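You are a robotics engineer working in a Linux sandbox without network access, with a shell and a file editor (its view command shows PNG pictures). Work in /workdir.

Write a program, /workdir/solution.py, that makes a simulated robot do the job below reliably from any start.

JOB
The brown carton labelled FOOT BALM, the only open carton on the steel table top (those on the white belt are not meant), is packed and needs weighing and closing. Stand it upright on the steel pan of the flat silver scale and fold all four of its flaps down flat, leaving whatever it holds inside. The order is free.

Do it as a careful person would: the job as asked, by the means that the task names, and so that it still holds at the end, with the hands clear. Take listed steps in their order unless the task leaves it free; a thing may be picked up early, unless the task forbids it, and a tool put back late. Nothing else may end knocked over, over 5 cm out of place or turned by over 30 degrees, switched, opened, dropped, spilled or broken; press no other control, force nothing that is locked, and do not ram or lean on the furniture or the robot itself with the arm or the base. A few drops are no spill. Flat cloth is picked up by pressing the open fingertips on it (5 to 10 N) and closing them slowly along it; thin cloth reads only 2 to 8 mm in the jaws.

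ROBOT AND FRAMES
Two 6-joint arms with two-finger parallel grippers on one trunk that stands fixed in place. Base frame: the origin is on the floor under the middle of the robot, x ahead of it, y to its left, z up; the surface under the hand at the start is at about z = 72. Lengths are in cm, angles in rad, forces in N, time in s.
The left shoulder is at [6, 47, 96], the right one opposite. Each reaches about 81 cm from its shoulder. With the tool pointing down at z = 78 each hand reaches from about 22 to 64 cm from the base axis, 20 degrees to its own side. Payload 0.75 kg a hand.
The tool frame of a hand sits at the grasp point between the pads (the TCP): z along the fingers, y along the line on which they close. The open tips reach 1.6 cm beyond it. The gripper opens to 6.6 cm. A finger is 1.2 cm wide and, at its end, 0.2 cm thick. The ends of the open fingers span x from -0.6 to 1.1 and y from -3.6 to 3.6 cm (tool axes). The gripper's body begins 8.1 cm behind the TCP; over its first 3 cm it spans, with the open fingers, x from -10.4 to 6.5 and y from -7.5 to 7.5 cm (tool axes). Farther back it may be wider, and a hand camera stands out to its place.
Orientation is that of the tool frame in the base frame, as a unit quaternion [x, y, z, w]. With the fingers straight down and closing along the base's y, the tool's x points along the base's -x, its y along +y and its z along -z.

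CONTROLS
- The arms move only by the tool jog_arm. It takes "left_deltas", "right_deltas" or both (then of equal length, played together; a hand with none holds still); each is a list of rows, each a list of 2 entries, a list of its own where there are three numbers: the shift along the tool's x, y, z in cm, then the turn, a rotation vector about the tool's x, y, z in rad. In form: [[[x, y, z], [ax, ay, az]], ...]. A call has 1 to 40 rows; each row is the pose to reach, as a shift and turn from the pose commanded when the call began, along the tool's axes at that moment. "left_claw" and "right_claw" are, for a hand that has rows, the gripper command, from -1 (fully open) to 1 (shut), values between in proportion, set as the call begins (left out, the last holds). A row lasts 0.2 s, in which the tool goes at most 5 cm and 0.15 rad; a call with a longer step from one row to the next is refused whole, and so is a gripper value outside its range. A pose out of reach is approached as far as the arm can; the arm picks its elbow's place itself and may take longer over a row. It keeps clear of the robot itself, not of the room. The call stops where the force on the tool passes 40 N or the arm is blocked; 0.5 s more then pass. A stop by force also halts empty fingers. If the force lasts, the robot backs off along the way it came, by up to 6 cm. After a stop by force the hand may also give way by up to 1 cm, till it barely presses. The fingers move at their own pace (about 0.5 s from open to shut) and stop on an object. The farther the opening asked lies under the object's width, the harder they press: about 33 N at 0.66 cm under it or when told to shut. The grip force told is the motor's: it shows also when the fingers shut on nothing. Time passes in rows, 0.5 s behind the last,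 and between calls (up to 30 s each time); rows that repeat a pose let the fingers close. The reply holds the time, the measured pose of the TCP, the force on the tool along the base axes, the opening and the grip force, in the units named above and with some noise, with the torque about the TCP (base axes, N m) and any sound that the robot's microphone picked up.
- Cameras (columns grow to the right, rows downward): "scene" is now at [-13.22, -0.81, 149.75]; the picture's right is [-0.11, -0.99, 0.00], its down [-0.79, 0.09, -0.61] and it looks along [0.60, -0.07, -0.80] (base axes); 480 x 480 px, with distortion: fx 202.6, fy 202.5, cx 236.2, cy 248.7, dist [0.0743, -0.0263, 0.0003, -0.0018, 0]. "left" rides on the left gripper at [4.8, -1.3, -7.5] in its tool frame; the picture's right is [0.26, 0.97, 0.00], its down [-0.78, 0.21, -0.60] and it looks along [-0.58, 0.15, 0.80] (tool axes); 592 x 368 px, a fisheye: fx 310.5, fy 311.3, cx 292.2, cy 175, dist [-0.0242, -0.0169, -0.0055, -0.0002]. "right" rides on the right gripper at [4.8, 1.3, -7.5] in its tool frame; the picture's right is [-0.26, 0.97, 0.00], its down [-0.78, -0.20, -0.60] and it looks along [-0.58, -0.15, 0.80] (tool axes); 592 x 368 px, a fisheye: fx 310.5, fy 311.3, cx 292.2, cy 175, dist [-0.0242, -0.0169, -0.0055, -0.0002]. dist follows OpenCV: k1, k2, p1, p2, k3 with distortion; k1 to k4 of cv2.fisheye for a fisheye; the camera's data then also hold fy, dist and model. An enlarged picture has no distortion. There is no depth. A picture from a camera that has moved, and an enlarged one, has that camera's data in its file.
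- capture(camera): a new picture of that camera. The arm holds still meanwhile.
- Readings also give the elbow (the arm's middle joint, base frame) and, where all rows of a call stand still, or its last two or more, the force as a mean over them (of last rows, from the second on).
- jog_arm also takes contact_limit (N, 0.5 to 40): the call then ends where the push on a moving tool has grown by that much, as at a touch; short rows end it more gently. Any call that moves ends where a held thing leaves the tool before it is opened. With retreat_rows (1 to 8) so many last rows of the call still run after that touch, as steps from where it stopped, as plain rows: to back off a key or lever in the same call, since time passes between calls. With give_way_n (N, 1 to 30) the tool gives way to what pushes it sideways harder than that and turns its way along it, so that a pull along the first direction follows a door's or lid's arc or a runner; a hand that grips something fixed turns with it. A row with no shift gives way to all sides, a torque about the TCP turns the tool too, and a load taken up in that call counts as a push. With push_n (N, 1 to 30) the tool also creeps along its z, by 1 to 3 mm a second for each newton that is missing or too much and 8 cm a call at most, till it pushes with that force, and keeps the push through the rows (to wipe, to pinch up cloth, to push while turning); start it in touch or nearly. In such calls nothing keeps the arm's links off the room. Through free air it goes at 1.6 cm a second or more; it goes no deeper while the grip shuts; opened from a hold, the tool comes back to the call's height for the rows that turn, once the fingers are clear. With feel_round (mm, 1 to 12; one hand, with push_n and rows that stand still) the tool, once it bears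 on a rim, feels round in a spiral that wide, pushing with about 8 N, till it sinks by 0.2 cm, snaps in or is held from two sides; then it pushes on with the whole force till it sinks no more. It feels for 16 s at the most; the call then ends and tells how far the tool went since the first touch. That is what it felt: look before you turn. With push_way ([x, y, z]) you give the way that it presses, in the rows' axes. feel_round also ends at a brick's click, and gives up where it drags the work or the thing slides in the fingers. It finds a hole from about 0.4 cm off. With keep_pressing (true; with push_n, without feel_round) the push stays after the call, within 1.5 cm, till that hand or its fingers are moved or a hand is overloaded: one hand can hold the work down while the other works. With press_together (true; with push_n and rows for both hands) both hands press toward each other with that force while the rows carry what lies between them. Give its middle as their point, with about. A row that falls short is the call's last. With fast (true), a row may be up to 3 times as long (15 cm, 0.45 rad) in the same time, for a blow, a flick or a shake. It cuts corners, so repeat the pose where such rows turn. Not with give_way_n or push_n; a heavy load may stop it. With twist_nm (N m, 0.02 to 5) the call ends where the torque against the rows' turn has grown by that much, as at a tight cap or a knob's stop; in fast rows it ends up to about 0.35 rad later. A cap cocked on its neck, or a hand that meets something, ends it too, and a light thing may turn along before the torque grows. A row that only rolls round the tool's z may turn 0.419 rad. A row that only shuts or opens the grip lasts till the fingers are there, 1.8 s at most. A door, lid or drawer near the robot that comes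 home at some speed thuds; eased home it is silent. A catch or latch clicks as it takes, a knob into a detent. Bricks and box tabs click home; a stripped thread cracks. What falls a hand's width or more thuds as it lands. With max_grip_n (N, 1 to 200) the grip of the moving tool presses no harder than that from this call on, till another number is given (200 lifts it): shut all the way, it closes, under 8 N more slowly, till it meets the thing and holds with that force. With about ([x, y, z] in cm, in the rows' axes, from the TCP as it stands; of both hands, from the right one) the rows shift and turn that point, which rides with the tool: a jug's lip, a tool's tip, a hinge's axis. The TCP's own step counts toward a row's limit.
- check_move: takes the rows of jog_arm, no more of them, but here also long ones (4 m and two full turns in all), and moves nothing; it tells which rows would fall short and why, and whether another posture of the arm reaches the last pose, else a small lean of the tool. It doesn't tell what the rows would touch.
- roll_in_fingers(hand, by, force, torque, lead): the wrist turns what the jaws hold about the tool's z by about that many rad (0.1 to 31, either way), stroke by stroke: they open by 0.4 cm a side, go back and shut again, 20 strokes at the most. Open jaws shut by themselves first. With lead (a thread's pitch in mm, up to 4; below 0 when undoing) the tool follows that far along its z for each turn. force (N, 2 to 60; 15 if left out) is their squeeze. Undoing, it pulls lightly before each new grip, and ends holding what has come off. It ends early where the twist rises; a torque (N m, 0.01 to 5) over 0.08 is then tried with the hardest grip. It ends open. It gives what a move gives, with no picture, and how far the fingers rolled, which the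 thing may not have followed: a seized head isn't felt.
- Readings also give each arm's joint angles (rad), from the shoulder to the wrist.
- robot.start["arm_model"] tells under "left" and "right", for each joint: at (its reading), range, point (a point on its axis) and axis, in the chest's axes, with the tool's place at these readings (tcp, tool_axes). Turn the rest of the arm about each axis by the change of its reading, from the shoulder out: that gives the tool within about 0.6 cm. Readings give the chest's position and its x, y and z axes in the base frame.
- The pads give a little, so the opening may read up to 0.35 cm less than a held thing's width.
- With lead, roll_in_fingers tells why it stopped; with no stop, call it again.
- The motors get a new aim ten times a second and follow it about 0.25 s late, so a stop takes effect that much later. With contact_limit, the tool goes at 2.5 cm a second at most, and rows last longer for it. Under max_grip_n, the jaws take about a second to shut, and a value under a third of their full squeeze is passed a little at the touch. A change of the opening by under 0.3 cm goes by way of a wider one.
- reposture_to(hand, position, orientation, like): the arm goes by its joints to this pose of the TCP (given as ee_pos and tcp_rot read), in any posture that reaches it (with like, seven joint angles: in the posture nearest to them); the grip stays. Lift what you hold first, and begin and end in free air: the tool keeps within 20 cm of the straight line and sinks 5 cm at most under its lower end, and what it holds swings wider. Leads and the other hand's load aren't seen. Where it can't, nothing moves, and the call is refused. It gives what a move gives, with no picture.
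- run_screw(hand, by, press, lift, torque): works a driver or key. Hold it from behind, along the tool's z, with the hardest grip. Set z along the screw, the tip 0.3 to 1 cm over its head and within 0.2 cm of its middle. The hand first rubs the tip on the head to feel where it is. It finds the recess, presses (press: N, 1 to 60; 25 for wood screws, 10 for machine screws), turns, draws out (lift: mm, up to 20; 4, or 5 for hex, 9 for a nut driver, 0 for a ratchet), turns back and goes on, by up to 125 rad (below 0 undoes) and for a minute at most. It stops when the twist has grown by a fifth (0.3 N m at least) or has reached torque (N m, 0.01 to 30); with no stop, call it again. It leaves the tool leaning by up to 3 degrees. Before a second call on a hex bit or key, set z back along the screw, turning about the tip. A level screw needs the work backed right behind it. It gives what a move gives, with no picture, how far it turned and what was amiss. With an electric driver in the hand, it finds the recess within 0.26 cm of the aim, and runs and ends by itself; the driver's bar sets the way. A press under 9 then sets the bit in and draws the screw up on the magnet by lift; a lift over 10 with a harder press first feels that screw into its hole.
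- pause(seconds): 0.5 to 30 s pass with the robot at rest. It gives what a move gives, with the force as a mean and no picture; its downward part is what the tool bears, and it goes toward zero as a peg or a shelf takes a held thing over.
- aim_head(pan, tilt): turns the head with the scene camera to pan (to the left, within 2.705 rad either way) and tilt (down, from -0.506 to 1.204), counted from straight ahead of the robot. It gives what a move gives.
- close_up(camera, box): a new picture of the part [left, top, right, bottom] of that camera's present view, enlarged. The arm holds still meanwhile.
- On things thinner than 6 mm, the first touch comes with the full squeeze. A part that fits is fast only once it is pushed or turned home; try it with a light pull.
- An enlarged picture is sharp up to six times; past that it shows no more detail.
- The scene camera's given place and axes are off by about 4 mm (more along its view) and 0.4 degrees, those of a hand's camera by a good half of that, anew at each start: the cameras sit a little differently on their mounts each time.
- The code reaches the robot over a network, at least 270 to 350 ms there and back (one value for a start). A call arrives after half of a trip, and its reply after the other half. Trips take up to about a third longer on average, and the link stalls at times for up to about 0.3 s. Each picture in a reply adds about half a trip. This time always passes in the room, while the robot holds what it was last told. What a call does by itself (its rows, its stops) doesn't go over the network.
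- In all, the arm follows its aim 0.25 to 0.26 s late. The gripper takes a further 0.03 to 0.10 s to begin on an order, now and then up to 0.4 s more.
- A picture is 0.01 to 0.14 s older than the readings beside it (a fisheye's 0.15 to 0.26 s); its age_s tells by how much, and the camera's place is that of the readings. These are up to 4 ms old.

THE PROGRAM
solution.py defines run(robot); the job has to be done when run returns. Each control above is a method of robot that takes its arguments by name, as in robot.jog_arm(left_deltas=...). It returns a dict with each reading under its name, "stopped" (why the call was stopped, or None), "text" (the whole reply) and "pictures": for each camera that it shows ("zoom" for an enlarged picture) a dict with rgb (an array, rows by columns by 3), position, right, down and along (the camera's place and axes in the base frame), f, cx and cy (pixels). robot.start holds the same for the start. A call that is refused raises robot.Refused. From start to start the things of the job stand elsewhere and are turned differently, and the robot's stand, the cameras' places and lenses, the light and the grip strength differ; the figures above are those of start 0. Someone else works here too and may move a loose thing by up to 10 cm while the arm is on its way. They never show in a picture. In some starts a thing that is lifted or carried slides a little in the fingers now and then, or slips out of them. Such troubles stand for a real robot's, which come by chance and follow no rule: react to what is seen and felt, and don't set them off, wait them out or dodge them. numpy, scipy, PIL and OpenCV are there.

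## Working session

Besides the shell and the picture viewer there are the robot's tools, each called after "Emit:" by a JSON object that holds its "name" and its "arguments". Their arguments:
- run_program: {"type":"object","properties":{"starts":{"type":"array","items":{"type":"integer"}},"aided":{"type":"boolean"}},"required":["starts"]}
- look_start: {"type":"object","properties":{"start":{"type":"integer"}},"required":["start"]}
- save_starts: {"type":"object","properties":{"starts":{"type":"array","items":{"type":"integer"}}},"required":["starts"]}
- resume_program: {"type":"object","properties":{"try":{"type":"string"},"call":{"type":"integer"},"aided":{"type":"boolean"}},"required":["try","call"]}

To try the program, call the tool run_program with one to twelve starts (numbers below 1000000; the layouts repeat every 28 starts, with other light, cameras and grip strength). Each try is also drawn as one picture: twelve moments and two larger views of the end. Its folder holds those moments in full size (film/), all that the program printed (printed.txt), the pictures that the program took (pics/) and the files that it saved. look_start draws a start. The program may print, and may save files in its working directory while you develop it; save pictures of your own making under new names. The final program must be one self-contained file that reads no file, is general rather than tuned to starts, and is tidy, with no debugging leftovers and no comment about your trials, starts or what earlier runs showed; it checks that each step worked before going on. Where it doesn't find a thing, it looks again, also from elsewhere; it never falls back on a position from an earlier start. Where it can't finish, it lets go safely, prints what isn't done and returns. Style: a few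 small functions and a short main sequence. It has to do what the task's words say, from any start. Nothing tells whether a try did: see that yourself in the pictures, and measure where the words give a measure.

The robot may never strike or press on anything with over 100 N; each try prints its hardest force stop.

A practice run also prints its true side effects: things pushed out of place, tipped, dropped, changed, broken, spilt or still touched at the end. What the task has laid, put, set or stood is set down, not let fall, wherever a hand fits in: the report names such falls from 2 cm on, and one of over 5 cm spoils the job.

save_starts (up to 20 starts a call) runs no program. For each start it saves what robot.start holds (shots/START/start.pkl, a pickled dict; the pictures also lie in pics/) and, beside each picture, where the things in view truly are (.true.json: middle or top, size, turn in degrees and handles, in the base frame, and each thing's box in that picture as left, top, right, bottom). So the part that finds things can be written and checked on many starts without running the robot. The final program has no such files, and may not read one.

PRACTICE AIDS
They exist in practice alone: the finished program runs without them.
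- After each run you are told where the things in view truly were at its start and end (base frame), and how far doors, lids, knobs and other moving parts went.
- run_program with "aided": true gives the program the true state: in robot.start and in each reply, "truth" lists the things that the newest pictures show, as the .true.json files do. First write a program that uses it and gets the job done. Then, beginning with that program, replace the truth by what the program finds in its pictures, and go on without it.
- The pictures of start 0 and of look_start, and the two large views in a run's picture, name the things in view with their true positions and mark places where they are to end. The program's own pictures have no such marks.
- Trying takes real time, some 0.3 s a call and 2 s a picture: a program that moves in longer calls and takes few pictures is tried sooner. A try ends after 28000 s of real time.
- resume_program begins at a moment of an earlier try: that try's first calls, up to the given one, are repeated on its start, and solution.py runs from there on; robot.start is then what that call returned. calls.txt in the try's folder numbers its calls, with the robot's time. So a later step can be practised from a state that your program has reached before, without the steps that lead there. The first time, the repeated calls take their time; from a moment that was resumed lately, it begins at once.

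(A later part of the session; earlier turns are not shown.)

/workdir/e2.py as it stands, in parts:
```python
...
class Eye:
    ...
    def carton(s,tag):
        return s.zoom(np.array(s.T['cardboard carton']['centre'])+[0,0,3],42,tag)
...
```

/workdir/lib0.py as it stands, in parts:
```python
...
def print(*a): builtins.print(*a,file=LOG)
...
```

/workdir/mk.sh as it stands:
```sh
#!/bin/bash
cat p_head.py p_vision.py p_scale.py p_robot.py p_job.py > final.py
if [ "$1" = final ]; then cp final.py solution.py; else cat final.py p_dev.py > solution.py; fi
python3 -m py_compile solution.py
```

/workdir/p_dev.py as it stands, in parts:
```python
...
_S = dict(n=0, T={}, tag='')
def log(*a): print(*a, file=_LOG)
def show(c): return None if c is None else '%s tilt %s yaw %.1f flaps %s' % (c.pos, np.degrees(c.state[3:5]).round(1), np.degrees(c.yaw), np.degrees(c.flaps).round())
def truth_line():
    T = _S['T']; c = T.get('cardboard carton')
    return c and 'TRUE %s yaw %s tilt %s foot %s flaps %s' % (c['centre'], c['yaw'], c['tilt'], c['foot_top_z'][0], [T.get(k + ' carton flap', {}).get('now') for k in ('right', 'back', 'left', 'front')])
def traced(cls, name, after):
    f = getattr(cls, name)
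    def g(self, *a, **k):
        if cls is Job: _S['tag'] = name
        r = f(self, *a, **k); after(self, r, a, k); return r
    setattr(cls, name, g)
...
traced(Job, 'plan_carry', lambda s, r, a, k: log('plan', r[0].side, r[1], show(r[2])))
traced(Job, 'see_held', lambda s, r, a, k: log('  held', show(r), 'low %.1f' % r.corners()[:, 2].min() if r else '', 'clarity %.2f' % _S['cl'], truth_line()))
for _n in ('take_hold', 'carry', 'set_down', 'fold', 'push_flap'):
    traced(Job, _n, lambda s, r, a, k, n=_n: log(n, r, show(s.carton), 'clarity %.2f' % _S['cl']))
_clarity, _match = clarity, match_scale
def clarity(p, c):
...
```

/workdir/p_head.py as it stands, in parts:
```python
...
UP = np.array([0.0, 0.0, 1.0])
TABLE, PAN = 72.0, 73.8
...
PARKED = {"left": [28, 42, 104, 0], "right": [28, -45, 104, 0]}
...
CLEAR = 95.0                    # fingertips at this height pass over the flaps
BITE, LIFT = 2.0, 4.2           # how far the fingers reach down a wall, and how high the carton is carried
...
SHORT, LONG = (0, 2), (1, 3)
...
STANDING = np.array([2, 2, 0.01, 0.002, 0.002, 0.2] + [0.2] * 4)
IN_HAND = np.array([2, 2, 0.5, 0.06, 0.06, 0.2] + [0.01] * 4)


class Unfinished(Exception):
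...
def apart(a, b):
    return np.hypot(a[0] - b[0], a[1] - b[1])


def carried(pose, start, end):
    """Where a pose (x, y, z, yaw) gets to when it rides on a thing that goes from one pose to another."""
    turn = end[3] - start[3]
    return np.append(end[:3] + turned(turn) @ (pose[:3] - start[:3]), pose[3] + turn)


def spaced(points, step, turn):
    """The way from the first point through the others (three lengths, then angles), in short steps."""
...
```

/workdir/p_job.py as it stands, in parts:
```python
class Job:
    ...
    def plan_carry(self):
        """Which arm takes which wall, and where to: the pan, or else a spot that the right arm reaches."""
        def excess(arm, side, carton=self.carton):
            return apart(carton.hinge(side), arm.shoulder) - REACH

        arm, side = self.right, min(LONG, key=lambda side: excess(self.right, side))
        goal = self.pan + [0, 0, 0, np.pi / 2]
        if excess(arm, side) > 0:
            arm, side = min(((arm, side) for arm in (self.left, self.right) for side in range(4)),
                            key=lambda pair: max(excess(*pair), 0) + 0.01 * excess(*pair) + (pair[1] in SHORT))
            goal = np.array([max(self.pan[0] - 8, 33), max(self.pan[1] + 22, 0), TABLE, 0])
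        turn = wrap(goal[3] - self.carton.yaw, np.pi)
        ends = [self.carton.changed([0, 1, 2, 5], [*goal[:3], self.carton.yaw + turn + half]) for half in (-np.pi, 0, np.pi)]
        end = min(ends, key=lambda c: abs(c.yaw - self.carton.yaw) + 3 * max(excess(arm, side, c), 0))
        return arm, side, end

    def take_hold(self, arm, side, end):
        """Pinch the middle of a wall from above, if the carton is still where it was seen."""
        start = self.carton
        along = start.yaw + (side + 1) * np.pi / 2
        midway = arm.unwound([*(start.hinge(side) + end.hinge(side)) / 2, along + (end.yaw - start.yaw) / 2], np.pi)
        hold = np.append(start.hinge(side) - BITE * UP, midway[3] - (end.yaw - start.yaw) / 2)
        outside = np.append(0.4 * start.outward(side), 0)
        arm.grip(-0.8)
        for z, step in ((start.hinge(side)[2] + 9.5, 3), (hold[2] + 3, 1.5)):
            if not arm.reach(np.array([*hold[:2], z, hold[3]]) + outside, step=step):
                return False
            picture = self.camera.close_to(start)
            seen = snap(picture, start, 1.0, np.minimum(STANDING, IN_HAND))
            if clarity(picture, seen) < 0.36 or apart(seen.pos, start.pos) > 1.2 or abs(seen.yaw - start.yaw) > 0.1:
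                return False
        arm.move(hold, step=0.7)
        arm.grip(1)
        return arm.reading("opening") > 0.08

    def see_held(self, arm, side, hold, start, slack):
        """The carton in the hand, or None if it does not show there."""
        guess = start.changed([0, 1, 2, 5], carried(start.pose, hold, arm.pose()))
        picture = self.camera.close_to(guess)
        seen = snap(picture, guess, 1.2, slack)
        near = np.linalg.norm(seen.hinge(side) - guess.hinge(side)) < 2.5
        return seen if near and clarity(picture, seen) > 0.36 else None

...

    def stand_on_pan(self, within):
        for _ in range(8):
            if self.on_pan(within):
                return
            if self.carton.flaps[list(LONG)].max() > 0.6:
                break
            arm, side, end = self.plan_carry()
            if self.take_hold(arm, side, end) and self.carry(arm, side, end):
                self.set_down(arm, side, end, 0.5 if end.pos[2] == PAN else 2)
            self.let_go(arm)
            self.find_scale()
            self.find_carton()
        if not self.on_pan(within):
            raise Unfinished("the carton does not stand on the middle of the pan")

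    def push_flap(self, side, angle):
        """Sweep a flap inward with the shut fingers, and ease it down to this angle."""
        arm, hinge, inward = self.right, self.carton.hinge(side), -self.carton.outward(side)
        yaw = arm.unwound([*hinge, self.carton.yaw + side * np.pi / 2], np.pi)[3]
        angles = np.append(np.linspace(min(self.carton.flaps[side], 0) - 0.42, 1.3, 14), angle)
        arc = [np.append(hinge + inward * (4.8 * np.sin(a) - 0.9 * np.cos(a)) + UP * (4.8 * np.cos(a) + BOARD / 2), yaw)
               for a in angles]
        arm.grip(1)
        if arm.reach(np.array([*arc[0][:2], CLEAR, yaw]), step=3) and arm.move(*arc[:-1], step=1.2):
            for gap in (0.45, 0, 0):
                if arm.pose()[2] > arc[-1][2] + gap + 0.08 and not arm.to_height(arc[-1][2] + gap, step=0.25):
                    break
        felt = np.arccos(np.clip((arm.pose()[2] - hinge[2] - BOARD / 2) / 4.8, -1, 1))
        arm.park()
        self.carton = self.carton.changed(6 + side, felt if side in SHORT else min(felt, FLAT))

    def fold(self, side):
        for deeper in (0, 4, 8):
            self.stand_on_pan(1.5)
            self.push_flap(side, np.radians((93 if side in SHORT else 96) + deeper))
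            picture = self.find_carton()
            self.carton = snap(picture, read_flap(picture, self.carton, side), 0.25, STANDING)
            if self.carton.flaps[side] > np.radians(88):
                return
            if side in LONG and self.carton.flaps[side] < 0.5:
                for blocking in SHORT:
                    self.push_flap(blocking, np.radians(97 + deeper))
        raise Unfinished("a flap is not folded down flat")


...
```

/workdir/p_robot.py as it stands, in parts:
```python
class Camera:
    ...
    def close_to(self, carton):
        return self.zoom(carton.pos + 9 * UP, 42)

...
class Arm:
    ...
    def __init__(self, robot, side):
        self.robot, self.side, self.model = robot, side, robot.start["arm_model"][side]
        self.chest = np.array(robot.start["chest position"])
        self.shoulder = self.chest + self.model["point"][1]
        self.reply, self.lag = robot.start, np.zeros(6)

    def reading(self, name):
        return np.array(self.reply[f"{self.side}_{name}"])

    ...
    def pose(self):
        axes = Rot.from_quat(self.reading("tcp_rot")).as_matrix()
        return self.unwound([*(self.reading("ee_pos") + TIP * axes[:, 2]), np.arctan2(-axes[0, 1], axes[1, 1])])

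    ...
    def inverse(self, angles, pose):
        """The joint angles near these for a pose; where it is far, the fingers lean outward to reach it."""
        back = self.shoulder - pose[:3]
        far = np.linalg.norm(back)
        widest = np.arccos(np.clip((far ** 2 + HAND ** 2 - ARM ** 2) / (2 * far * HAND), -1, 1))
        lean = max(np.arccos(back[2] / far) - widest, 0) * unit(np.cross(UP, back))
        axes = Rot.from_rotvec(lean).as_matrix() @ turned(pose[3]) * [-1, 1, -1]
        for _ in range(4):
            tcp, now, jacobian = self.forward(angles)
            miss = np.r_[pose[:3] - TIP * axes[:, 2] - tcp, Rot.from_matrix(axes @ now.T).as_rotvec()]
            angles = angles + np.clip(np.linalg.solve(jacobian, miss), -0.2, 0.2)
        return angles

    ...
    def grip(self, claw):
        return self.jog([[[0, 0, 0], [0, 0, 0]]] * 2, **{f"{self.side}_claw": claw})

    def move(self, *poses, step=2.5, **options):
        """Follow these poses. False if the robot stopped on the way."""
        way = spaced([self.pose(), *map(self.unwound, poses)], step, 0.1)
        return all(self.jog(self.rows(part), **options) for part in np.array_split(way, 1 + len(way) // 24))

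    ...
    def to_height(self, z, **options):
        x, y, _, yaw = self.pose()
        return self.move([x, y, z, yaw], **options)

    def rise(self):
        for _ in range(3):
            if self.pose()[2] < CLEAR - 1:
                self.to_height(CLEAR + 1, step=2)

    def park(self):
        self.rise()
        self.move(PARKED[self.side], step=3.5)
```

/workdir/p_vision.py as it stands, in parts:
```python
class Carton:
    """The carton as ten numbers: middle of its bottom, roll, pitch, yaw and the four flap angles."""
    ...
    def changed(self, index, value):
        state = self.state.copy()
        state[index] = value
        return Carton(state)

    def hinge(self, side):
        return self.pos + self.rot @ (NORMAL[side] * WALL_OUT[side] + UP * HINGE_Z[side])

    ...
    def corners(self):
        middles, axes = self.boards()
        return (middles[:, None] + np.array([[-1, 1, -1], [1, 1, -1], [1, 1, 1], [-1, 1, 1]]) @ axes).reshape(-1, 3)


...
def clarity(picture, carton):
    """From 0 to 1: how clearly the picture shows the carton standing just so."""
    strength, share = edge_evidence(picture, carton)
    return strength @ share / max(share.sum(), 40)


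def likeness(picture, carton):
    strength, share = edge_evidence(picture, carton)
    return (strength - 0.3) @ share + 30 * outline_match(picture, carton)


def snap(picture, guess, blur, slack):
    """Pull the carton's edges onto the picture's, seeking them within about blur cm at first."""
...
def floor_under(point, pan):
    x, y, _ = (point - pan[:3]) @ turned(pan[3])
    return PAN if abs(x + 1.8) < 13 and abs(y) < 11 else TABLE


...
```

```bash
cd /workdir && sed 's/   */ /g' runs/008_start12/log.txt | cut -c1-210
```

```text
 [4] l move to [ 28. 42. 104. 0.] err [-0.12 0.14 0.24] -0.0deg F [ 9. -3. 5.] open 6.60 gf 0 
 grip (1,) open 0.0 gf 24.6 None
 [8] r move to [ 28. -20. 95. -0.] err [0.01 0.16 0.54] 0.0deg F [10. 13. 3.] open 0.00 gf 24 
 [9] r move to [ 28. -20. 95. -0.] err [-0.01 -0.18 0.07] -0.0deg F [2. 2. 5.] open 0.00 gf 24 
align [2.06 0.22]
 [12] r move to [ 28. -45. 104. -0.] err [0.09 0.38 0.06] 0.0deg F [ 2. 1. -9.] open 0.00 gf 24 
 match 0.57 [ 40. -21.4 73.8 0. ]
 match 0.61 [ 40. -21.4 73.8 0. ]
scale [ 40. -21.4 73.8 0. ] [39.8, -22.0, 73.8]
carton [48.45 5.45 72. ] tilt [-0. -0.] yaw 130.5 flaps [ -0. -11. -5. -1.] clarity 0.60 TRUE [48.1, 5.0, 77.7] yaw -49.0 tilt 0 foot 72.0 flaps [-7.0, -4.0, 0.0, -10.0]
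plan left 0 [33. 0.6 72. ] tilt [-0. -0.] yaw 180.0 flaps [ -0. -11. -5. -1.]
 grip (-0.8,) open 5.89 gf 0.1 None
 [29] l move to [42.12 12.84 92.63 -2.43] err [-0.34 -0.13 -0.24] -0.2deg F [-14. 15. -4.] open 5.89 gf 0 
 [32] l move to [42.12 12.84 84.13 -2.43] err [-0.02 0.14 -0.2 ] -0.2deg F [ 2. -3. 5.] open 5.89 gf 0 
 [34] l move to [42.38 12.53 81.13 -2.43] err [0.21 0.04 0.18] 0.3deg F [-9. 10. 4.] open 5.89 gf 0 
 grip (1,) open 0.22 gf 31.6 None
take_hold True [48.45 5.45 72. ] tilt [-0. -0.] yaw 130.5 flaps [ -0. -11. -5. -1.] clarity 0.51
 [38] l move to [42.63 12.52 85.51 -2.42] err [-0.11 0.07 -0.54] -0.4deg F [ 0. 1. -12.] open 0.22 gf 32 
 [39] l move to [42.63 12.52 85.51 -2.42] err [-0.14 0.02 -0.11] -0.3deg F [ 17. -16. -7.] open 0.22 gf 32 
 held [48.42 5.29 75.43] tilt [-0.5 -1.7] yaw 128.6 flaps [ 0. -11. -5. -1.] low 75.1 clarity 0.54 TRUE [47.9, 4.6, 81.3] yaw -52.0 tilt 3 foot 75.2 flaps [-7.0, -4.0, -4.8, -10.0]
 [42] l move to [31.04 12.52 85.51 -2.42] err [ 0.16 0.17 -0.01] -0.0deg F [ 11. -15. -7.] open 0.22 gf 32 
 held [36.97 5.03 75.88] tilt [-0.7 -1. ] yaw 127.7 flaps [ -0. -11. -5. -1.] low 75.6 clarity 0.61 TRUE [36.6, 4.4, 81.6] yaw -53.0 tilt 2 foot 75.6 flaps [-7.0, -4.0, -4.8, -10.0]
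 [44] l move to [24.95 7.67 85.51 -2.04] err [-0.08 -0.26 0.44] -0.1deg F [-4. 10. -2.] open 0.22 gf 32 
 held [33.4 1.6 76.74] tilt [1.6 1.9] yaw 149.8 flaps [ -0. -11. -5. -1.] low 76.2 clarity 0.61 TRUE [33.0, 1.3, 82.4] yaw -31.0 tilt 2 foot 76.3 flaps [-7.0, -4.0, -4.8, -10.0]
 [47] l move to [23.84 0.77 85.51 -1.56] err [-0.02 0.1 -0.01] -0.1deg F [-7. 17. -1.] open 0.22 gf 32 
carry True [32.98 0.68 76.19] tilt [-0. -0.] yaw 179.9 flaps [ 0. -11. -5. -1.] clarity 0.61
 [48] l move to [23.84 0.77 82.33 -1.56] err [-0.18 -0.03 -0.19] 0.1deg F [ 0. -3. 3.] open 0.22 gf 32 
 [50] l move to [23.84 0.77 80.73 -1.56] err [ 0.01 -0.48 0.89] 0.1deg F [ 0. -6. 10.] open 0.25 gf 32 
 held [33.91 -0.9 72. ] tilt [-0. -0.] yaw 178.2 flaps [ -0. -11. -5. -1.] low 72.0 clarity 0.49 TRUE [33.4, -1.6, 78.0] yaw -3.0 tilt 2 foot 72.0 flaps [-7.0, -4.0, -4.8, -10.0]
set_down None [33.91 -0.9 72. ] tilt [-0. -0.] yaw 178.2 flaps [ -0. -11. -5. -1.] clarity 0.49
 grip (-0.3,) open 4.25 gf 0.1 None
 [55] l move to [23.97 0.46 96. -1.56] err [0.21 0.09 0.24] 0.2deg F [-0. -0. -8.] open 4.25 gf 0 
 [59] l move to [ 28. 42. 104. 0.] err [-0.08 -0.18 0.07] -0.6deg F [ 4. -2. -7.] open 4.25 gf 0 
 match 0.53 [ 40. -21.4 73.8 0. ]
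 match 0.55 [ 40. -21.4 73.8 0. ]
scale [ 40. -21.4 73.8 0. ] [39.8, -22.0, 73.8]
carton [33.84 -1.12 72. ] tilt [-0. 0.] yaw 177.2 flaps [ -6. -12. -5. -2.] clarity 0.64 TRUE [33.5, -1.6, 77.7] yaw -3.0 tilt 0 foot 72.0 flaps [-7.3, -3.1, -4.5, -11.1]
plan right 1 [ 40. -21.4 73.8] tilt [-0. 0.] yaw 90.0 flaps [ -6. -12. -5. -2.]
 grip (-0.8,) open 5.89 gf 0.0 None
 [72] r move to [33.47 -8.45 92.98 3.09] err [-0.07 -0.11 -0.32] 0.2deg F [ -6. -10. 0.] open 5.89 gf 0 
 [75] r move to [33.47 -8.45 84.48 3.09] err [-0.13 -0.06 -0.16] 0.3deg F [4. 3. 5.] open 5.89 gf 0 
 [78] r move to [33.49 -8.05 81.48 3.09] err [-0.13 -0.04 -0.09] -0.1deg F [-2. -5. 6.] open 5.89 gf 0 
 grip (1,) open 0.25 gf 32.2 None
take_hold True [33.84 -1.12 72. ] tilt [-0. 0.] yaw 177.2 flaps [ -6. -12. -5. -2.] clarity 0.65
 [81] r move to [33.39 -7.89 85.64 3.08] err [-0. -0.03 -0.45] 0.7deg F [ -0. -1. -13.] open 0.22 gf 32 
 [82] r move to [33.39 -7.89 85.64 3.08] err [-0.02 -0.07 -0.08] 0.5deg F [13. 19. -7.] open 0.22 gf 32 
 held [33.82 -1.27 75.6 ] tilt [ 1.3 -0.1] yaw 178.1 flaps [-6. -0. -5. -2.] low 75.4 clarity 0.63 TRUE [33.4, -1.7, 81.5] yaw -2.0 tilt 2 foot 75.5 flaps [-7.3, -2.6, -4.5, -8.7]
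 [85] r move to [ 32.26 -13.27 85.64 2.6 ] err [-0.02 -0.08 -0.02] -0.1deg F [13. 17. -6.] open 0.22 gf 32 
 held [35.63 -7.46 75.56] tilt [ 2.4 -0.1] yaw 150.2 flaps [-6. -0. -5. -2.] low 75.2 clarity 0.57 TRUE [35.3, -7.7, 81.4] yaw -30.0 tilt 3 foot 75.4 flaps [-7.3, -2.6, -4.5, -8.6]
 [87] r move to [ 31.99 -18.07 85.64 2.03] err [-0.08 0.09 0.15] -0.0deg F [12. 15. -6.] open 0.22 gf 32 
 held [ 37.71 -14.43 76.18] tilt [0.7 0.2] yaw 118.2 flaps [-6. -0. -5. -2.] low 76.1 clarity 0.51 TRUE [37.7, -14.9, 81.5] yaw -62.0 tilt 4 foot 75.3 flaps [-7.3, -2.6, -4.5, -8.6]
 [90] r move to [ 33.22 -21.28 85.64 1.55] err [-0.06 -0.03 -0.03] -0.3deg F [10. 10. -7.] open 0.22 gf 32 
carry True [ 39.94 -21.46 76.17] tilt [-0. 0.] yaw 89.7 flaps [-6. 0. -5. -2.] clarity 0.51
 [91] r move to [ 33.22 -21.28 84.48 1.55] err [0.04 0.03 0.37] -0.2deg F [1. 2. 4.] open 0.22 gf 32 
 [93] r move to [ 33.22 -21.28 82.88 1.55] err [0.2 0.12 0.47] 0.3deg F [ 2. 1. 11.] open 0.22 gf 32 
 held [ 40.65 -20.46 73.8 ] tilt [-0. -0.] yaw 90.7 flaps [-5. -0. -6. -2.] low 73.8 clarity 0.54 TRUE [40.5, -21.0, 79.5] yaw -89.0 tilt 0 foot 73.8 flaps [-7.3, -2.6, -4.5, -4.8]
 [95] r move to [ 33.42 -21.17 85.08 1.56] err [-0.08 0.04 -0.68] -0.0deg F [ 0. 2. -14.] open 0.22 gf 32 
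 [96] r move to [ 32.76 -22.02 84.48 1.55] err [-0.17 -0.05 -0.05] 0.4deg F [13. 13. -8.] open 0.22 gf 32 
 [98] r move to [ 32.76 -22.02 82.88 1.55] err [0.12 0.11 0.5 ] -0.3deg F [2. 2. 7.] open 0.22 gf 32 
 held [ 40.07 -21.36 73.8 ] tilt [-0. -0.] yaw 89.4 flaps [-5. -1. -6. -2.] low 73.8 clarity 0.55 TRUE [39.9, -21.9, 79.5] yaw -91.0 tilt 0 foot 73.8 flaps [-7.3, -2.6, -4.5, -4.8]
set_down None [ 40.07 -21.36 73.8 ] tilt [-0. -0.] yaw 89.4 flaps [-5. -1. -6. -2.] clarity 0.55
 grip (-0.3,) open 4.31 gf 0.0 None
 [103] r move to [ 32.83 -21.86 96. 1.54] err [0.17 0.07 0.08] 0.0deg F [ 0. -0. -10.] open 4.31 gf 0 
 [107] r move to [ 28. -45. 104. -0.] err [-0.09 0.18 0.04] 0.3deg F [ 3. 2. -9.] open 4.31 gf 0 
 match 0.40 [ 40.2 -22.2 73.8 -0.05]
 match 0.39 [ 40. -22. 73.8 -0.03]
scale [ 40. -21.4 73.8 0. ] [39.8, -22.0, 73.8]
carton [ 40.09 -21.25 73.8 ] tilt [-0. 0.] yaw 89.4 flaps [-3. -5. -8. -1.] clarity 0.63 TRUE [39.9, -21.9, 79.5] yaw -91.0 tilt 0 foot 73.8 flaps [-7.3, -2.6, -4.5, -4.8]
 grip (1,) open 0.0 gf 24.7 None
 [116] r move to [40.22 -8.91 95. 1.56] err [-0.21 -0.04 -0.32] -0.0deg F [-15. -18. -6.] open 0.00 gf 25 
 [121] r move to [ 40.14 -16.3 86.38 1.56] err [-0.1 -0.03 -0.13] 0.2deg F [12. 12. 1.] open 0.00 gf 25 
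 [122] r move to [ 40.04 -16.34 85.3 1.56] err [0.12 0.01 0.12] 0.2deg F [2. 2. 6.] open 0.00 gf 25 
 [124] r move to [ 40.16 -16.32 84.85 1.57] err [-0.08 0.01 0.01] -0.2deg F [1. 2. 7.] open 0.00 gf 26 ['heard: thud']
 [126] r move to [ 40.08 -16.31 96. 1.57] err [0.05 0.14 0.1 ] 0.2deg F [-0. 0. -9.] open 0.00 gf 25 
 [130] r move to [ 28. -45. 104. -0.] err [ 0.02 0.01 -0.01] 0.2deg F [12. 2. 5.] open 0.00 gf 25 
push_flap None [ 40.09 -21.25 73.8 ] tilt [-0. 0.] yaw 89.4 flaps [93. -5. -8. -1.] clarity 0.63
carton [ 40.14 -21.36 73.8 ] tilt [-0. -0.1] yaw 89.6 flaps [95. -6. -7. -1.] clarity 0.61 TRUE [39.9, -21.9, 79.5] yaw -91.0 tilt 0 foot 73.8 flaps [-7.3, -2.6, 92.6, -4.8]
fold None [ 40.15 -21.35 73.8 ] tilt [-0. -0.1] yaw 89.6 flaps [95. -6. -7. -1.] clarity 0.61
 grip (1,) open 0.0 gf 25.0 None
 [137] r move to [ 40.06 -33.97 95. 1.56] err [0.34 0.02 0.54] -0.3deg F [-13. -6. -3.] open 0.00 gf 25 
 [138] r move to [ 40.06 -33.97 95. 1.56] err [-0.07 -0.05 -0.15] 0.5deg F [ 2. -1. 7.] open 0.00 gf 25 
 [142] r move to [ 40.11 -26.32 86.36 1.56] err [0.27 0.15 0.26] -0.3deg F [-4. -4. 4.] open 0.00 gf 25 
 [144] r move to [ 40.38 -26.17 85.28 1.56] err [-0.39 -0.13 -0.33] -0.0deg F [3. 1. 7.] open 0.00 gf 24 ['heard: thud']
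 [146] r move to [ 39.99 -26.3 84.83 1.56] err [-0.01 0.03 0.07] 0.0deg F [ 9. 5. -2.] open 0.00 gf 25 
 [148] r move to [ 39.98 -26.27 96. 1.56] err [0.05 0.11 0.01] 0.0deg F [ 0. -1. -8.] open 0.00 gf 25 
 [152] r move to [ 28. -45. 104. -0.] err [-0.15 0.01 -0.08] 0.5deg F [13. 2. 4.] open 0.00 gf 24 
push_flap None [ 40.15 -21.35 73.8 ] tilt [-0. -0.1] yaw 89.6 flaps [95. -6. 92. -1.] clarity 0.61
carton [ 40.14 -21.35 73.8 ] tilt [-0. -0.1] yaw 89.8 flaps [94. -6. 95. -1.] clarity 0.62 TRUE [39.9, -21.9, 79.5] yaw -91.0 tilt 0 foot 73.8 flaps [92.5, -2.6, 92.5, -4.8]
fold None [ 40.15 -21.34 73.8 ] tilt [-0. -0.1] yaw 89.7 flaps [95. -6. 95. -1.] clarity 0.62
 grip (1,) open 0.0 gf 24.9 None
 [157] r move to [ 30.03 -21.32 95. -0. ] err [0.29 0.03 0.52] -0.3deg F [ -9. -10. -2.] open 0.00 gf 25 
 [158] r move to [ 30.03 -21.32 95. -0. ] err [-0.05 -0.01 -0.26] -0.2deg F [2. 2. 6.] open 0.00 gf 25 
 [162] r move to [ 37.61 -21.35 86.73 -0. ] err [0.05 0.18 0.1 ] 0.3deg F [-12. -9. 0.] open 0.00 gf 25 
 [164] r move to [ 37.66 -21.17 85.4 -0. ] err [-0.09 -0.25 -0.05] 0.0deg F [2. 2. 9.] open 0.00 gf 25 ['heard: thud']
 [166] r move to [ 37.57 -21.42 84.95 0. ] err [0.03 0.01 0.35] -0.0deg F [ 7. 5. 18.] open 0.00 gf 25 
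 [167] r move to [ 37.6 -21.42 84.95 -0. ] err [0.02 0.02 0.31] 0.0deg F [ 2. 1. 21.] open 0.00 gf 25 
 [169] r move to [ 37.62 -21.39 96. 0. ] err [-0.03 0.14 -0.64] 0.1deg F [-1. 1. -9.] open 0.00 gf 25 
 [171] r move to [ 28. -45. 104. -0.] err [-0.2 -0.04 -0.04] -0.1deg F [12. 2. 5.] open 0.00 gf 25 
push_flap None [ 40.15 -21.34 73.8 ] tilt [-0. -0.1] yaw 89.7 flaps [95. 90. 95. -1.] clarity 0.62
carton [ 40.28 -21.32 73.8 ] tilt [ 0. -0.1] yaw 89.5 flaps [96. 92. 96. 0.] clarity 0.62 TRUE [40.0, -21.8, 79.5] yaw -91.0 tilt 0 foot 73.8 flaps [92.4, -2.6, 92.4, 90.5]
fold None [ 40.29 -21.31 73.8 ] tilt [ 0. -0.1] yaw 89.5 flaps [96. 92. 96. 0.] clarity 0.62
 grip (1,) open 0.0 gf 25.0 None
 [177] r move to [ 50. -21.42 95. -0.01] err [0.34 0.13 0.18] 0.1deg F [-21. -13. -6.] open 0.00 gf 25 
 [182] r move to [ 42.83 -21.36 86.73 -0.01] err [-0.11 -0.05 -0.02] 0.1deg F [17. 12. -2.] open 0.00 gf 24 
 [184] r move to [ 42.73 -21.41 85.4 -0.01] err [-0.04 0.12 0.08] 0.0deg F [3. 2. 6.] open 0.00 gf 25 
 [185] r move to [ 42.68 -21.29 84.95 -0.01] err [0.09 0.05 0.33] -0.1deg F [-1. -1. 12.] open 0.00 gf 25 
 [186] r move to [ 42.77 -21.23 84.95 -0.01] err [0.12 0.13 0.37] -0.0deg F [-8. -8. 10.] open 0.00 gf 25 
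 [188] r move to [ 42.89 -21.11 96. -0.01] err [ 0.01 0.07 -0.43] 0.1deg F [-0. 1. -8.] open 0.00 gf 25 
 [191] r move to [ 28. -45. 104. -0.] err [-0.11 0.12 -0.23] -0.0deg F [11. 2. 4.] open 0.00 gf 25 
push_flap None [ 40.29 -21.31 73.8 ] tilt [ 0. -0.1] yaw 89.5 flaps [96. 92. 96. 90.] clarity 0.62
carton [ 40.42 -21.19 73.8 ] tilt [ 0. -0.1] yaw 89.5 flaps [96. 91. 96. 94.] clarity 0.64 TRUE [40.1, -21.7, 79.5] yaw -91.0 tilt 0 foot 73.8 flaps [92.3, 90.5, 92.3, 90.3]
fold None [ 40.42 -21.18 73.8 ] tilt [ 0. -0.1] yaw 89.5 flaps [96. 91. 96. 93.] clarity 0.64
```

View /workdir/runs/008_start12/film.png

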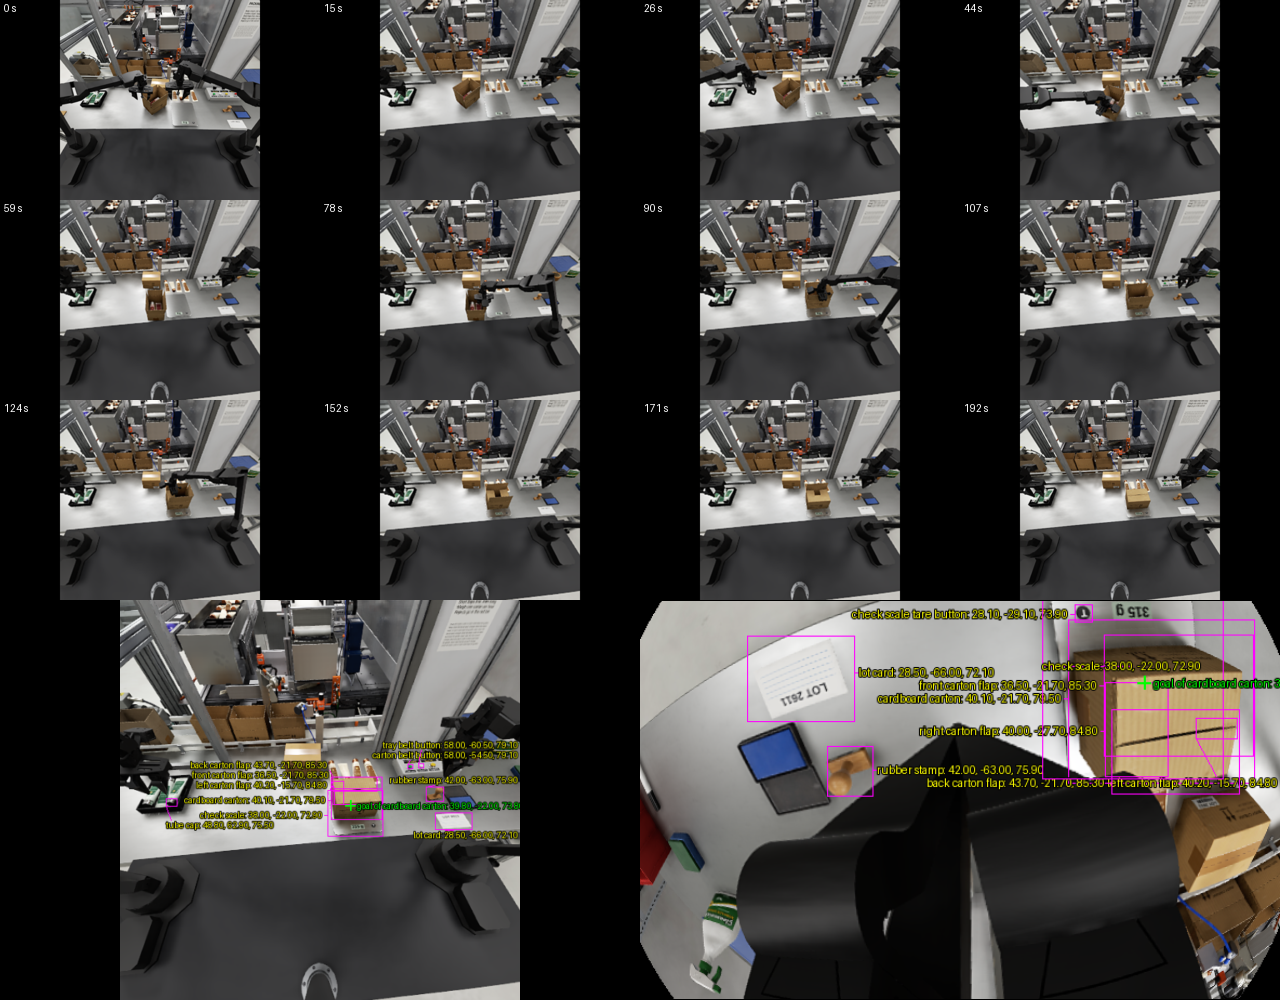

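```bash
cd /workdir && for s in 13 2; do echo == $s; grep -E "align|^carton|^scale|held|move to .* 8[45]\.[0-9]* .*open 0.00" runs/008_start$s/log.txt | sed 's/   */ /g; s/open 0.00 gf ..//' | cut -c1-190; done
```

```text
== 13
align [-1.57 -0.46]
scale [ 45. -17.2 73.8 0. ] [44.8, -17.0, 73.8]
carton [44.66 18.8 72. ] tilt [ 0. -0.] yaw 100.5 flaps [ -9. -3. -0. -13.] clarity 0.73 TRUE [44.5, 18.7, 77.7] yaw 101.0 tilt 0 foot 72.0 flaps [-7.0, -4.0, 0.0, -10.0]
 held [43.28 19.27 76.03] tilt [ 2.9 -0.2] yaw 107.0 flaps [ -9. 0. -0. -13.] low 75.6 clarity 0.65 TRUE [43.5, 19.2, 81.6] yaw 107.0 tilt 3 foot 75.5 flaps [-7.0, 0.1, -0.0, -9.8]
 held [36.63 16.08 76.34] tilt [0.5 0.3] yaw 84.3 flaps [ -9. -0. -0. -13.] low 76.2 clarity 0.68 TRUE [36.6, 16.0, 82.0] yaw 84.0 tilt 1 foot 76.2 flaps [-7.0, -0.1, -0.0, -9.8]
 held [38.38 10.08 76.3 ] tilt [-2.8 -1.4] yaw 45.5 flaps [ -9. -0. -0. -13.] low 75.7 clarity 0.64 TRUE [37.8, 10.1, 82.3] yaw 45.0 tilt 3 foot 76.0 flaps [-7.0, -0.3, -0.0, -9.8]
 held None clarity 0.32 TRUE [38.5, 3.5, 78.6] yaw 6.0 tilt 5 foot 72.0 flaps [-7.0, -0.6, -0.0, -9.8]
scale [ 45. -17.2 73.8 0. ] [44.8, -17.0, 73.8]
carton [38.81 3.24 72. ] tilt [ 0. -0.] yaw 5.8 flaps [-10. 1. 0. -13.] clarity 0.68 TRUE [38.7, 3.2, 77.7] yaw 6.0 tilt 0 foot 72.0 flaps [-7.4, 2.0, 0.2, -13.0]
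 held [38.91 2.63 75.55] tilt [-3.7 0. ] yaw 3.5 flaps [-10. 1. 0. -0.] low 75.1 clarity 0.60 TRUE [39.0, 3.0, 80.8] yaw 4.0 tilt 4 foot 74.6 flaps [-7.4, 2.0, 0.2, -6.9]
 held [41.29 -4.77 75.42] tilt [-4.2 1.1] yaw 31.8 flaps [-10. 1. 0. -0.] low 74.7 clarity 0.59 TRUE [41.3, -4.3, 80.6] yaw 32.0 tilt 4 foot 74.2 flaps [-7.4, 2.0, 0.2, -6.9]
 held [ 43.42 -10.82 75.76] tilt [-3.7 2.5] yaw 59.6 flaps [-9. 1. 0. -0.] low 74.9 clarity 0.56 TRUE [43.2, -10.3, 81.1] yaw 60.0 tilt 4 foot 74.6 flaps [-7.4, 2.0, 0.2, -6.9]
 held [ 45.46 -17.51 73.8 ] tilt [-0. -0.] yaw 87.8 flaps [-9. 1. 0. -0.] low 73.8 clarity 0.59 TRUE [45.1, -17.3, 79.5] yaw 88.0 tilt 0 foot 73.8 flaps [-7.4, 2.0, 0.2, -4.5]
 held [ 44.95 -17.15 73.8 ] tilt [-0. -0.] yaw 90.3 flaps [-9. 1. 0. -1.] low 73.8 clarity 0.63 TRUE [44.6, -17.0, 79.5] yaw 91.0 tilt 0 foot 73.8 flaps [-7.4, 2.0, 0.2, -4.4]
scale [ 45. -17.2 73.8 0. ] [44.8, -17.0, 73.8]
carton [ 44.98 -17.04 73.8 ] tilt [-0. 0.] yaw 89.8 flaps [-5. 1. 0. -2.] clarity 0.63 TRUE [44.7, -16.9, 79.5] yaw 91.0 tilt 0 foot 73.8 flaps [-7.4, 1.4, 0.2, -1.2]
 [130] r move to [ 44.77 -12.31 85.3 1.57] err [-0. -0.12 -0.43] -0.0deg F [-6. -5. 2.]  ['heard: thud']
carton [ 44.98 -17.04 73.8 ] tilt [-0. -0.] yaw 90.4 flaps [97. 1. 0. -2.] clarity 0.67 TRUE [44.7, -16.9, 79.5] yaw 91.0 tilt 0 foot 73.8 flaps [95.9, 1.4, 0.2, -1.2]
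 [150] r move to [ 45.16 -22.15 85.3 1.58] err [-0.29 0. -0.11] -0.0deg F [4. 4. 6.]  ['heard: thud']
 [151] r move to [ 44.87 -22.15 84.85 1.58] err [-0.01 -0.02 -0.08] 0.0deg F [3. 3. 6.]  
carton [ 44.99 -17.04 73.8 ] tilt [ 0. -0.] yaw 90.6 flaps [96. 1. 99. -2.] clarity 0.67 TRUE [44.7, -16.9, 79.5] yaw 91.0 tilt 0 foot 73.8 flaps [95.8, 1.4, 98.1, -1.2]
 [172] r move to [ 42.58 -16.89 85.4 0.02] err [-0.08 -0.33 0.16] -0.0deg F [ 5. 3. 10.]  ['heard: thud']
 [173] r move to [ 42.5 -17.22 84.95 0.02] err [0.04 0.03 0.59] 0.0deg F [ 5. 5. 21.]  
 [175] r move to [ 42.54 -17.19 84.95 0.02] err [0.14 0.13 0.58] 0.1deg F [-0. 0. 24.]  
carton [ 45.24 -16.91 73.8 ] tilt [ 0. -0.] yaw 90.6 flaps [ 97. 92. 100. -1.] clarity 0.69 TRUE [44.9, -16.7, 79.5] yaw 91.0 tilt 0 foot 73.8 flaps [95.7, 90.5, 98.0, -1.2]
 [193] r move to [ 47.79 -16.9 85.4 0.02] err [-0.03 0.01 0.14] 0.0deg F [ 8. 6. 14.]  ['heard: thud']
 [195] r move to [ 47.76 -16.89 84.95 0.02] err [0.06 0.03 0.57] 0.1deg F [ 8. 8. 18.]  
 [196] r move to [ 47.82 -16.86 84.95 0.02] err [0.19 0.08 0.55] 0.1deg F [ 6. 6. 23.]  
carton [ 45.52 -16.8 73.8 ] tilt [ 0. -0.] yaw 90.3 flaps [ 97. 91. 100. 93.] clarity 0.67 TRUE [45.2, -16.6, 79.5] yaw 91.0 tilt 0 foot 73.8 flaps [95.7, 90.4, 97.9, 90.5]
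== 2
align [ 0.63 -1.25]
scale [ 35.2 -26.8 73.8 0. ] [34.8, -27.0, 73.8]
carton [30.57 0.28 72. ] tilt [ 0. -0.] yaw 9.7 flaps [ 0. -10. -7. -3.] clarity 0.65 TRUE [30.3, 0.1, 77.7] yaw -170.0 tilt 0 foot 72.0 flaps [-7.0, -4.0, 0.0, -10.0]
 held [30.69 -0.13 75.62] tilt [-1.8 -0.3] yaw 10.5 flaps [ 0. -10. -7. -0.] low 75.3 clarity 0.66 TRUE [30.3, -0.2, 81.3] yaw -170.0 tilt 3 foot 75.2 flaps [-7.0, -5.3, -0.0, -9.6]
 held [33.76 -7.66 75.66] tilt [-2.4 0.3] yaw 31.9 flaps [ 0. -10. -7. -0.] low 75.3 clarity 0.56 TRUE [33.2, -7.6, 81.3] yaw -148.0 tilt 2 foot 75.3 flaps [-7.0, -5.6, -0.0, -9.6]
 held [ 34.94 -18.28 75.51] tilt [-2.5 -0.4] yaw 64.6 flaps [ 0. -10. -7. -0.] low 75.1 clarity 0.60 TRUE [34.4, -18.5, 80.9] yaw -116.0 tilt 2 foot 75.0 flaps [-7.0, -5.6, -0.0, -9.6]
 held [ 35.96 -27.29 73.8 ] tilt [0.1 0. ] yaw 90.6 flaps [ -0. -10. -7. -0.] low 73.8 clarity 0.55 TRUE [35.4, -27.5, 79.6] yaw -89.0 tilt 1 foot 73.8 flaps [-7.0, -5.0, -0.0, -9.6]
 held [ 35.34 -26.88 73.8 ] tilt [ 0.1 -0. ] yaw 90.4 flaps [-0. -9. -7. -1.] low 73.8 clarity 0.53 TRUE [34.8, -27.1, 79.6] yaw -90.0 tilt 1 foot 73.8 flaps [-7.0, -4.6, -0.0, -9.6]
scale [ 35.2 -26.8 73.8 0. ] [34.8, -27.0, 73.8]
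carton [ 35.07 -26.66 73.8 ] tilt [-0. 0.] yaw 90.3 flaps [ 1. -11. -8. -2.] clarity 0.62 TRUE [34.8, -27.0, 79.5] yaw -90.0 tilt 0 foot 73.8 flaps [-7.0, -3.0, -0.0, -10.4]
 [83] r move to [ 35.03 -21.77 85.3 1.58] err [ 0.06 -0.02 -0.11] -0.0deg F [2. 2. 7.]  
 [84] r move to [ 35.1 -21.79 84.85 1.58] err [-0.07 -0.01 0.02] -0.2deg F [2. 3. 6.]  
carton [ 35.08 -26.74 73.8 ] tilt [-0. -0.] yaw 90.5 flaps [ 95. -11. -7. -2.] clarity 0.63 TRUE [34.8, -27.0, 79.5] yaw -90.0 tilt 0 foot 73.8 flaps [-7.0, -3.0, 93.9, -10.4]
 [105] r move to [ 34.98 -31.76 85.29 1.58] err [-0.04 0.04 0.01] 0.0deg F [2. 2. 7.]  
 [107] r move to [ 34.94 -31.72 84.84 1.58] err [-0.06 -0.02 -0.04] 0.3deg F [1. 1. 6.]  ['heard: thud']
carton [ 35.09 -26.76 73.8 ] tilt [-0. -0.] yaw 90.5 flaps [ 95. -11. 99. -2.] clarity 0.62 TRUE [34.8, -27.0, 79.5] yaw -90.0 tilt 0 foot 73.8 flaps [97.1, -3.0, 93.7, -10.4]
 [125] r move to [ 32.49 -26.67 85.4 0.01] err [-0.17 -0.25 0. ] 0.0deg F [ 3. 3. 16.]  ['heard: thud']
 [126] r move to [ 32.32 -26.92 84.95 0.01] err [0.05 0.02 0.44] -0.0deg F [ 1. 1. 25.]  
 [127] r move to [ 32.37 -26.9 84.95 0.01] err [0.19 0.16 0.42] -0.1deg F [-10. -8. 28.]  
carton [ 35.42 -26.61 73.8 ] tilt [ 0. -0.] yaw 90.2 flaps [ 96. 92. 100. -1.] clarity 0.63 TRUE [35.1, -26.8, 79.5] yaw -90.0 tilt 0 foot 73.8 flaps [97.0, -3.0, 93.7, 90.5]
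 [144] r move to [ 37.94 -26.7 85.39 -0. ] err [-0.09 0.01 0.01] -0.0deg F [ 3. 0. 10.]  ['heard: thud']
 [145] r move to [ 37.84 -26.69 84.94 -0. ] err [0.06 0.03 0.43] -0.0deg F [-2. -3. 16.]  
 [146] r move to [ 37.9 -26.66 84.94 -0. ] err [0.06 0.04 0.39] 0.0deg F [ 2. -0. 24.]  
carton [ 35.58 -26.51 73.8 ] tilt [ 0. -0.1] yaw 89.9 flaps [ 97. 92. 100. 94.] clarity 0.66 TRUE [35.2, -26.7, 79.5] yaw -90.0 tilt 0 foot 73.8 flaps [96.9, 90.5, 93.6, 90.3]
```

```bash
cd /workdir && python3 - <<'E'
s=open('p_robot.py').read()
s=s.replace("self.reply, self.lag = robot.start, np.zeros(6)","self.reply, self.lag, self.trim = robot.start, np.zeros(6), np.zeros(3)")
s=s.replace("Rot.from_rotvec(lean).as_matrix() @ turned","Rot.from_rotvec(lean + self.trim).as_matrix() @ turned")
s=s.replace('''        self.rise()
        self.move(PARKED''','''        self.rise()
        self.trim = np.zeros(3)
        self.move(PARKED''')
open('p_robot.py','w').write(s)
s=open('p_vision.py').read()
s=s.replace('''    def hinge(self, side):''','''    def upright_at(self, pose):
        return Carton([*pose[:3], 0, 0, pose[3], *self.flaps])

    def hinge(self, side):''')
open('p_vision.py','w').write(s)
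s=open('p_job.py').read()
s=s.replace('''        ends = [self.carton.changed([0, 1, 2, 5], [*goal[:3], self.carton.yaw + turn + half]) for half in (-np.pi, 0, np.pi)]
''','''        ends = [self.carton.upright_at([*goal[:3], self.carton.yaw + turn + half]) for half in (-np.pi, 0, np.pi)]
''')
a=s.index('    def see_held'); b=s.index('    def stand_on_pan')
s=s[:a]+'''    def watch_held(self, arm, side):
        """Look at the carton in the hand and lean the hand to level it. False if it has sunk or got away."""
        picture, tips = self.camera.close_to(self.carton), arm.pose()[:3]
        guesses = [self.carton.changed(2, self.carton.pos[2] - sink) for sink in (0, 2, 4)]
        seen = max((snap(picture, guess, 1.2, IN_HAND) for guess in guesses), key=lambda c: likeness(picture, c))
        if clarity(picture, seen) < 0.36:
            return False
        self.carton = seen
        arm.trim = np.clip(arm.trim + 0.7 * np.cross(seen.rot[:, 2], UP), -0.1, 0.1)
        return apart(seen.hinge(side), tips) < 3 and seen.hinge(side)[2] > tips[2] and seen.rot[2, 2] > np.cos(0.2)

    def carry(self, arm, side, end):
        """Take the held carton, low and in short legs, to above its goal. False if it gets loose."""
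        start, hold = self.carton.changed(6 + side, 0), arm.pose()
        lifted, over = (np.array([*c.pos[:2], TABLE + LIFT, c.yaw]) for c in (start, end))
        lane = np.append(np.clip(lifted[0], 33, max(over[0], 33)), lifted[1:])
        way = spaced([lifted, lane, over], 2, 0.1)
        extra = np.zeros(4)
        for leg in [spaced([start.pose, lifted], 1, 0.1), *np.array_split(way, 1 + len(way) // 5)]:
            moved = arm.move(*(carried(hold, start.pose, pose) + extra for pose in leg))
            self.carton = start.upright_at(carried(start.pose, hold, arm.pose()))
            if not (self.watch_held(arm, side) and moved):
                return False
            extra[2] = np.clip(arm.pose()[2] - self.carton.hinge(side)[2] + BITE - 0.5, 0, 1.2)
        return True

    def set_down(self, arm, side, end, within):
        """Lower the held carton onto its goal; lift it and set it again while it shows off the mark."""
        for attempt in range(3):
            hold = arm.pose()
            hold += np.append(end.hinge(side) - self.carton.hinge(side), end.yaw - self.carton.yaw)
            hold[2] = end.hinge(side)[2] - BITE
            if attempt:
                arm.to_height(hold[2] + 2, step=0.6)
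            landed = arm.move(hold + [0, 0, 1.4, 0], step=0.8) and arm.move(hold - [0, 0, 0.3, 0], step=0.4)
            self.carton = self.carton.upright_at(end.pose)
            picture = self.camera.close_to(self.carton)
            seen = snap(picture, self.carton, 1.2, RESTING_IN_HAND)
            if not landed or clarity(picture, seen) < 0.36:
                return
            self.carton = seen
            if apart(seen.pos, end.pos) < within and abs(seen.yaw - end.yaw) < 0.08 * within:
                return

    def let_go(self, arm):
        """Open the hand, having lowered whatever it still holds, and take it away."""
        if 0.08 < arm.reading("opening") < 1:
            gap = min(corner[2] - floor_under(corner, self.pan) for corner in self.carton.corners())
            if gap > 0.6:
                arm.to_height(arm.pose()[2] - gap, step=0.5)
        if arm.pose()[2] < CLEAR - 1 and arm.reading("opening") < 1:
            arm.grip(-0.3)
        arm.park()

'''+s[b:]
s=s.replace("np.minimum(STANDING, IN_HAND)","RESTING_IN_HAND")
s=s.replace("for gap in (0.45, 0, 0):","for gap in (0.6, 0):").replace("step=0.25):","step=0.15):")
s=s.replace("(93 if side in SHORT else 96)","(91.5 if side in SHORT else 94)").replace("np.radians(88):","np.radians(89.5 if side in SHORT else 87):")
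s=s.replace("np.radians(97 + deeper)","np.radians(95 + deeper)")
open('p_job.py','w').write(s)
s=open('p_head.py').read()
s=s.replace('''[0.01] * 4)
''','''[0.01] * 4)
RESTING_IN_HAND = np.array([2, 2, 0.01, 0.03, 0.03, 0.2] + [0.01] * 4)
''')
open('p_head.py','w').write(s)
s=open('p_dev.py').read()
a=s.index("traced(Job, 'see_held'"); b=s.index("for _n in")
s=s[:a]+'''traced(Job, 'watch_held', lambda s, r, a, k: log('  held', r, show(s.carton).split(' flaps')[0], 'off', s.carton.hinge(a[1]) - a[0].pose()[:3], 'trim', np.degrees(a[0].trim[:2]).round(1), 'clarity %.2f' % _S['cl'], truth_line()))
'''+s[b:]
s=s.replace("'clarity %.2f' % _S['cl']))\n_clarity","'clarity %.2f' % _S['cl'], truth_line() if n == 'set_down' else ''))\n_clarity")
open('p_dev.py','w').write(s)
E
./mk.sh; cat > sm.py <<'E'
import sys,re,glob
for d in sorted(glob.glob('runs/%s_start*'%sys.argv[1]),key=lambda d:int(d.split('start')[1])):
    L=open(d+'/log.txt').read().split('\n'); print('==',d)
    for l in L:
        if re.search(sys.argv[2],l): print(re.sub(r'\s+',' ',l).replace('. ',' ')[:int(sys.argv[3]) if len(sys.argv)>3 else 200])
E
```

```text
(no output)
```

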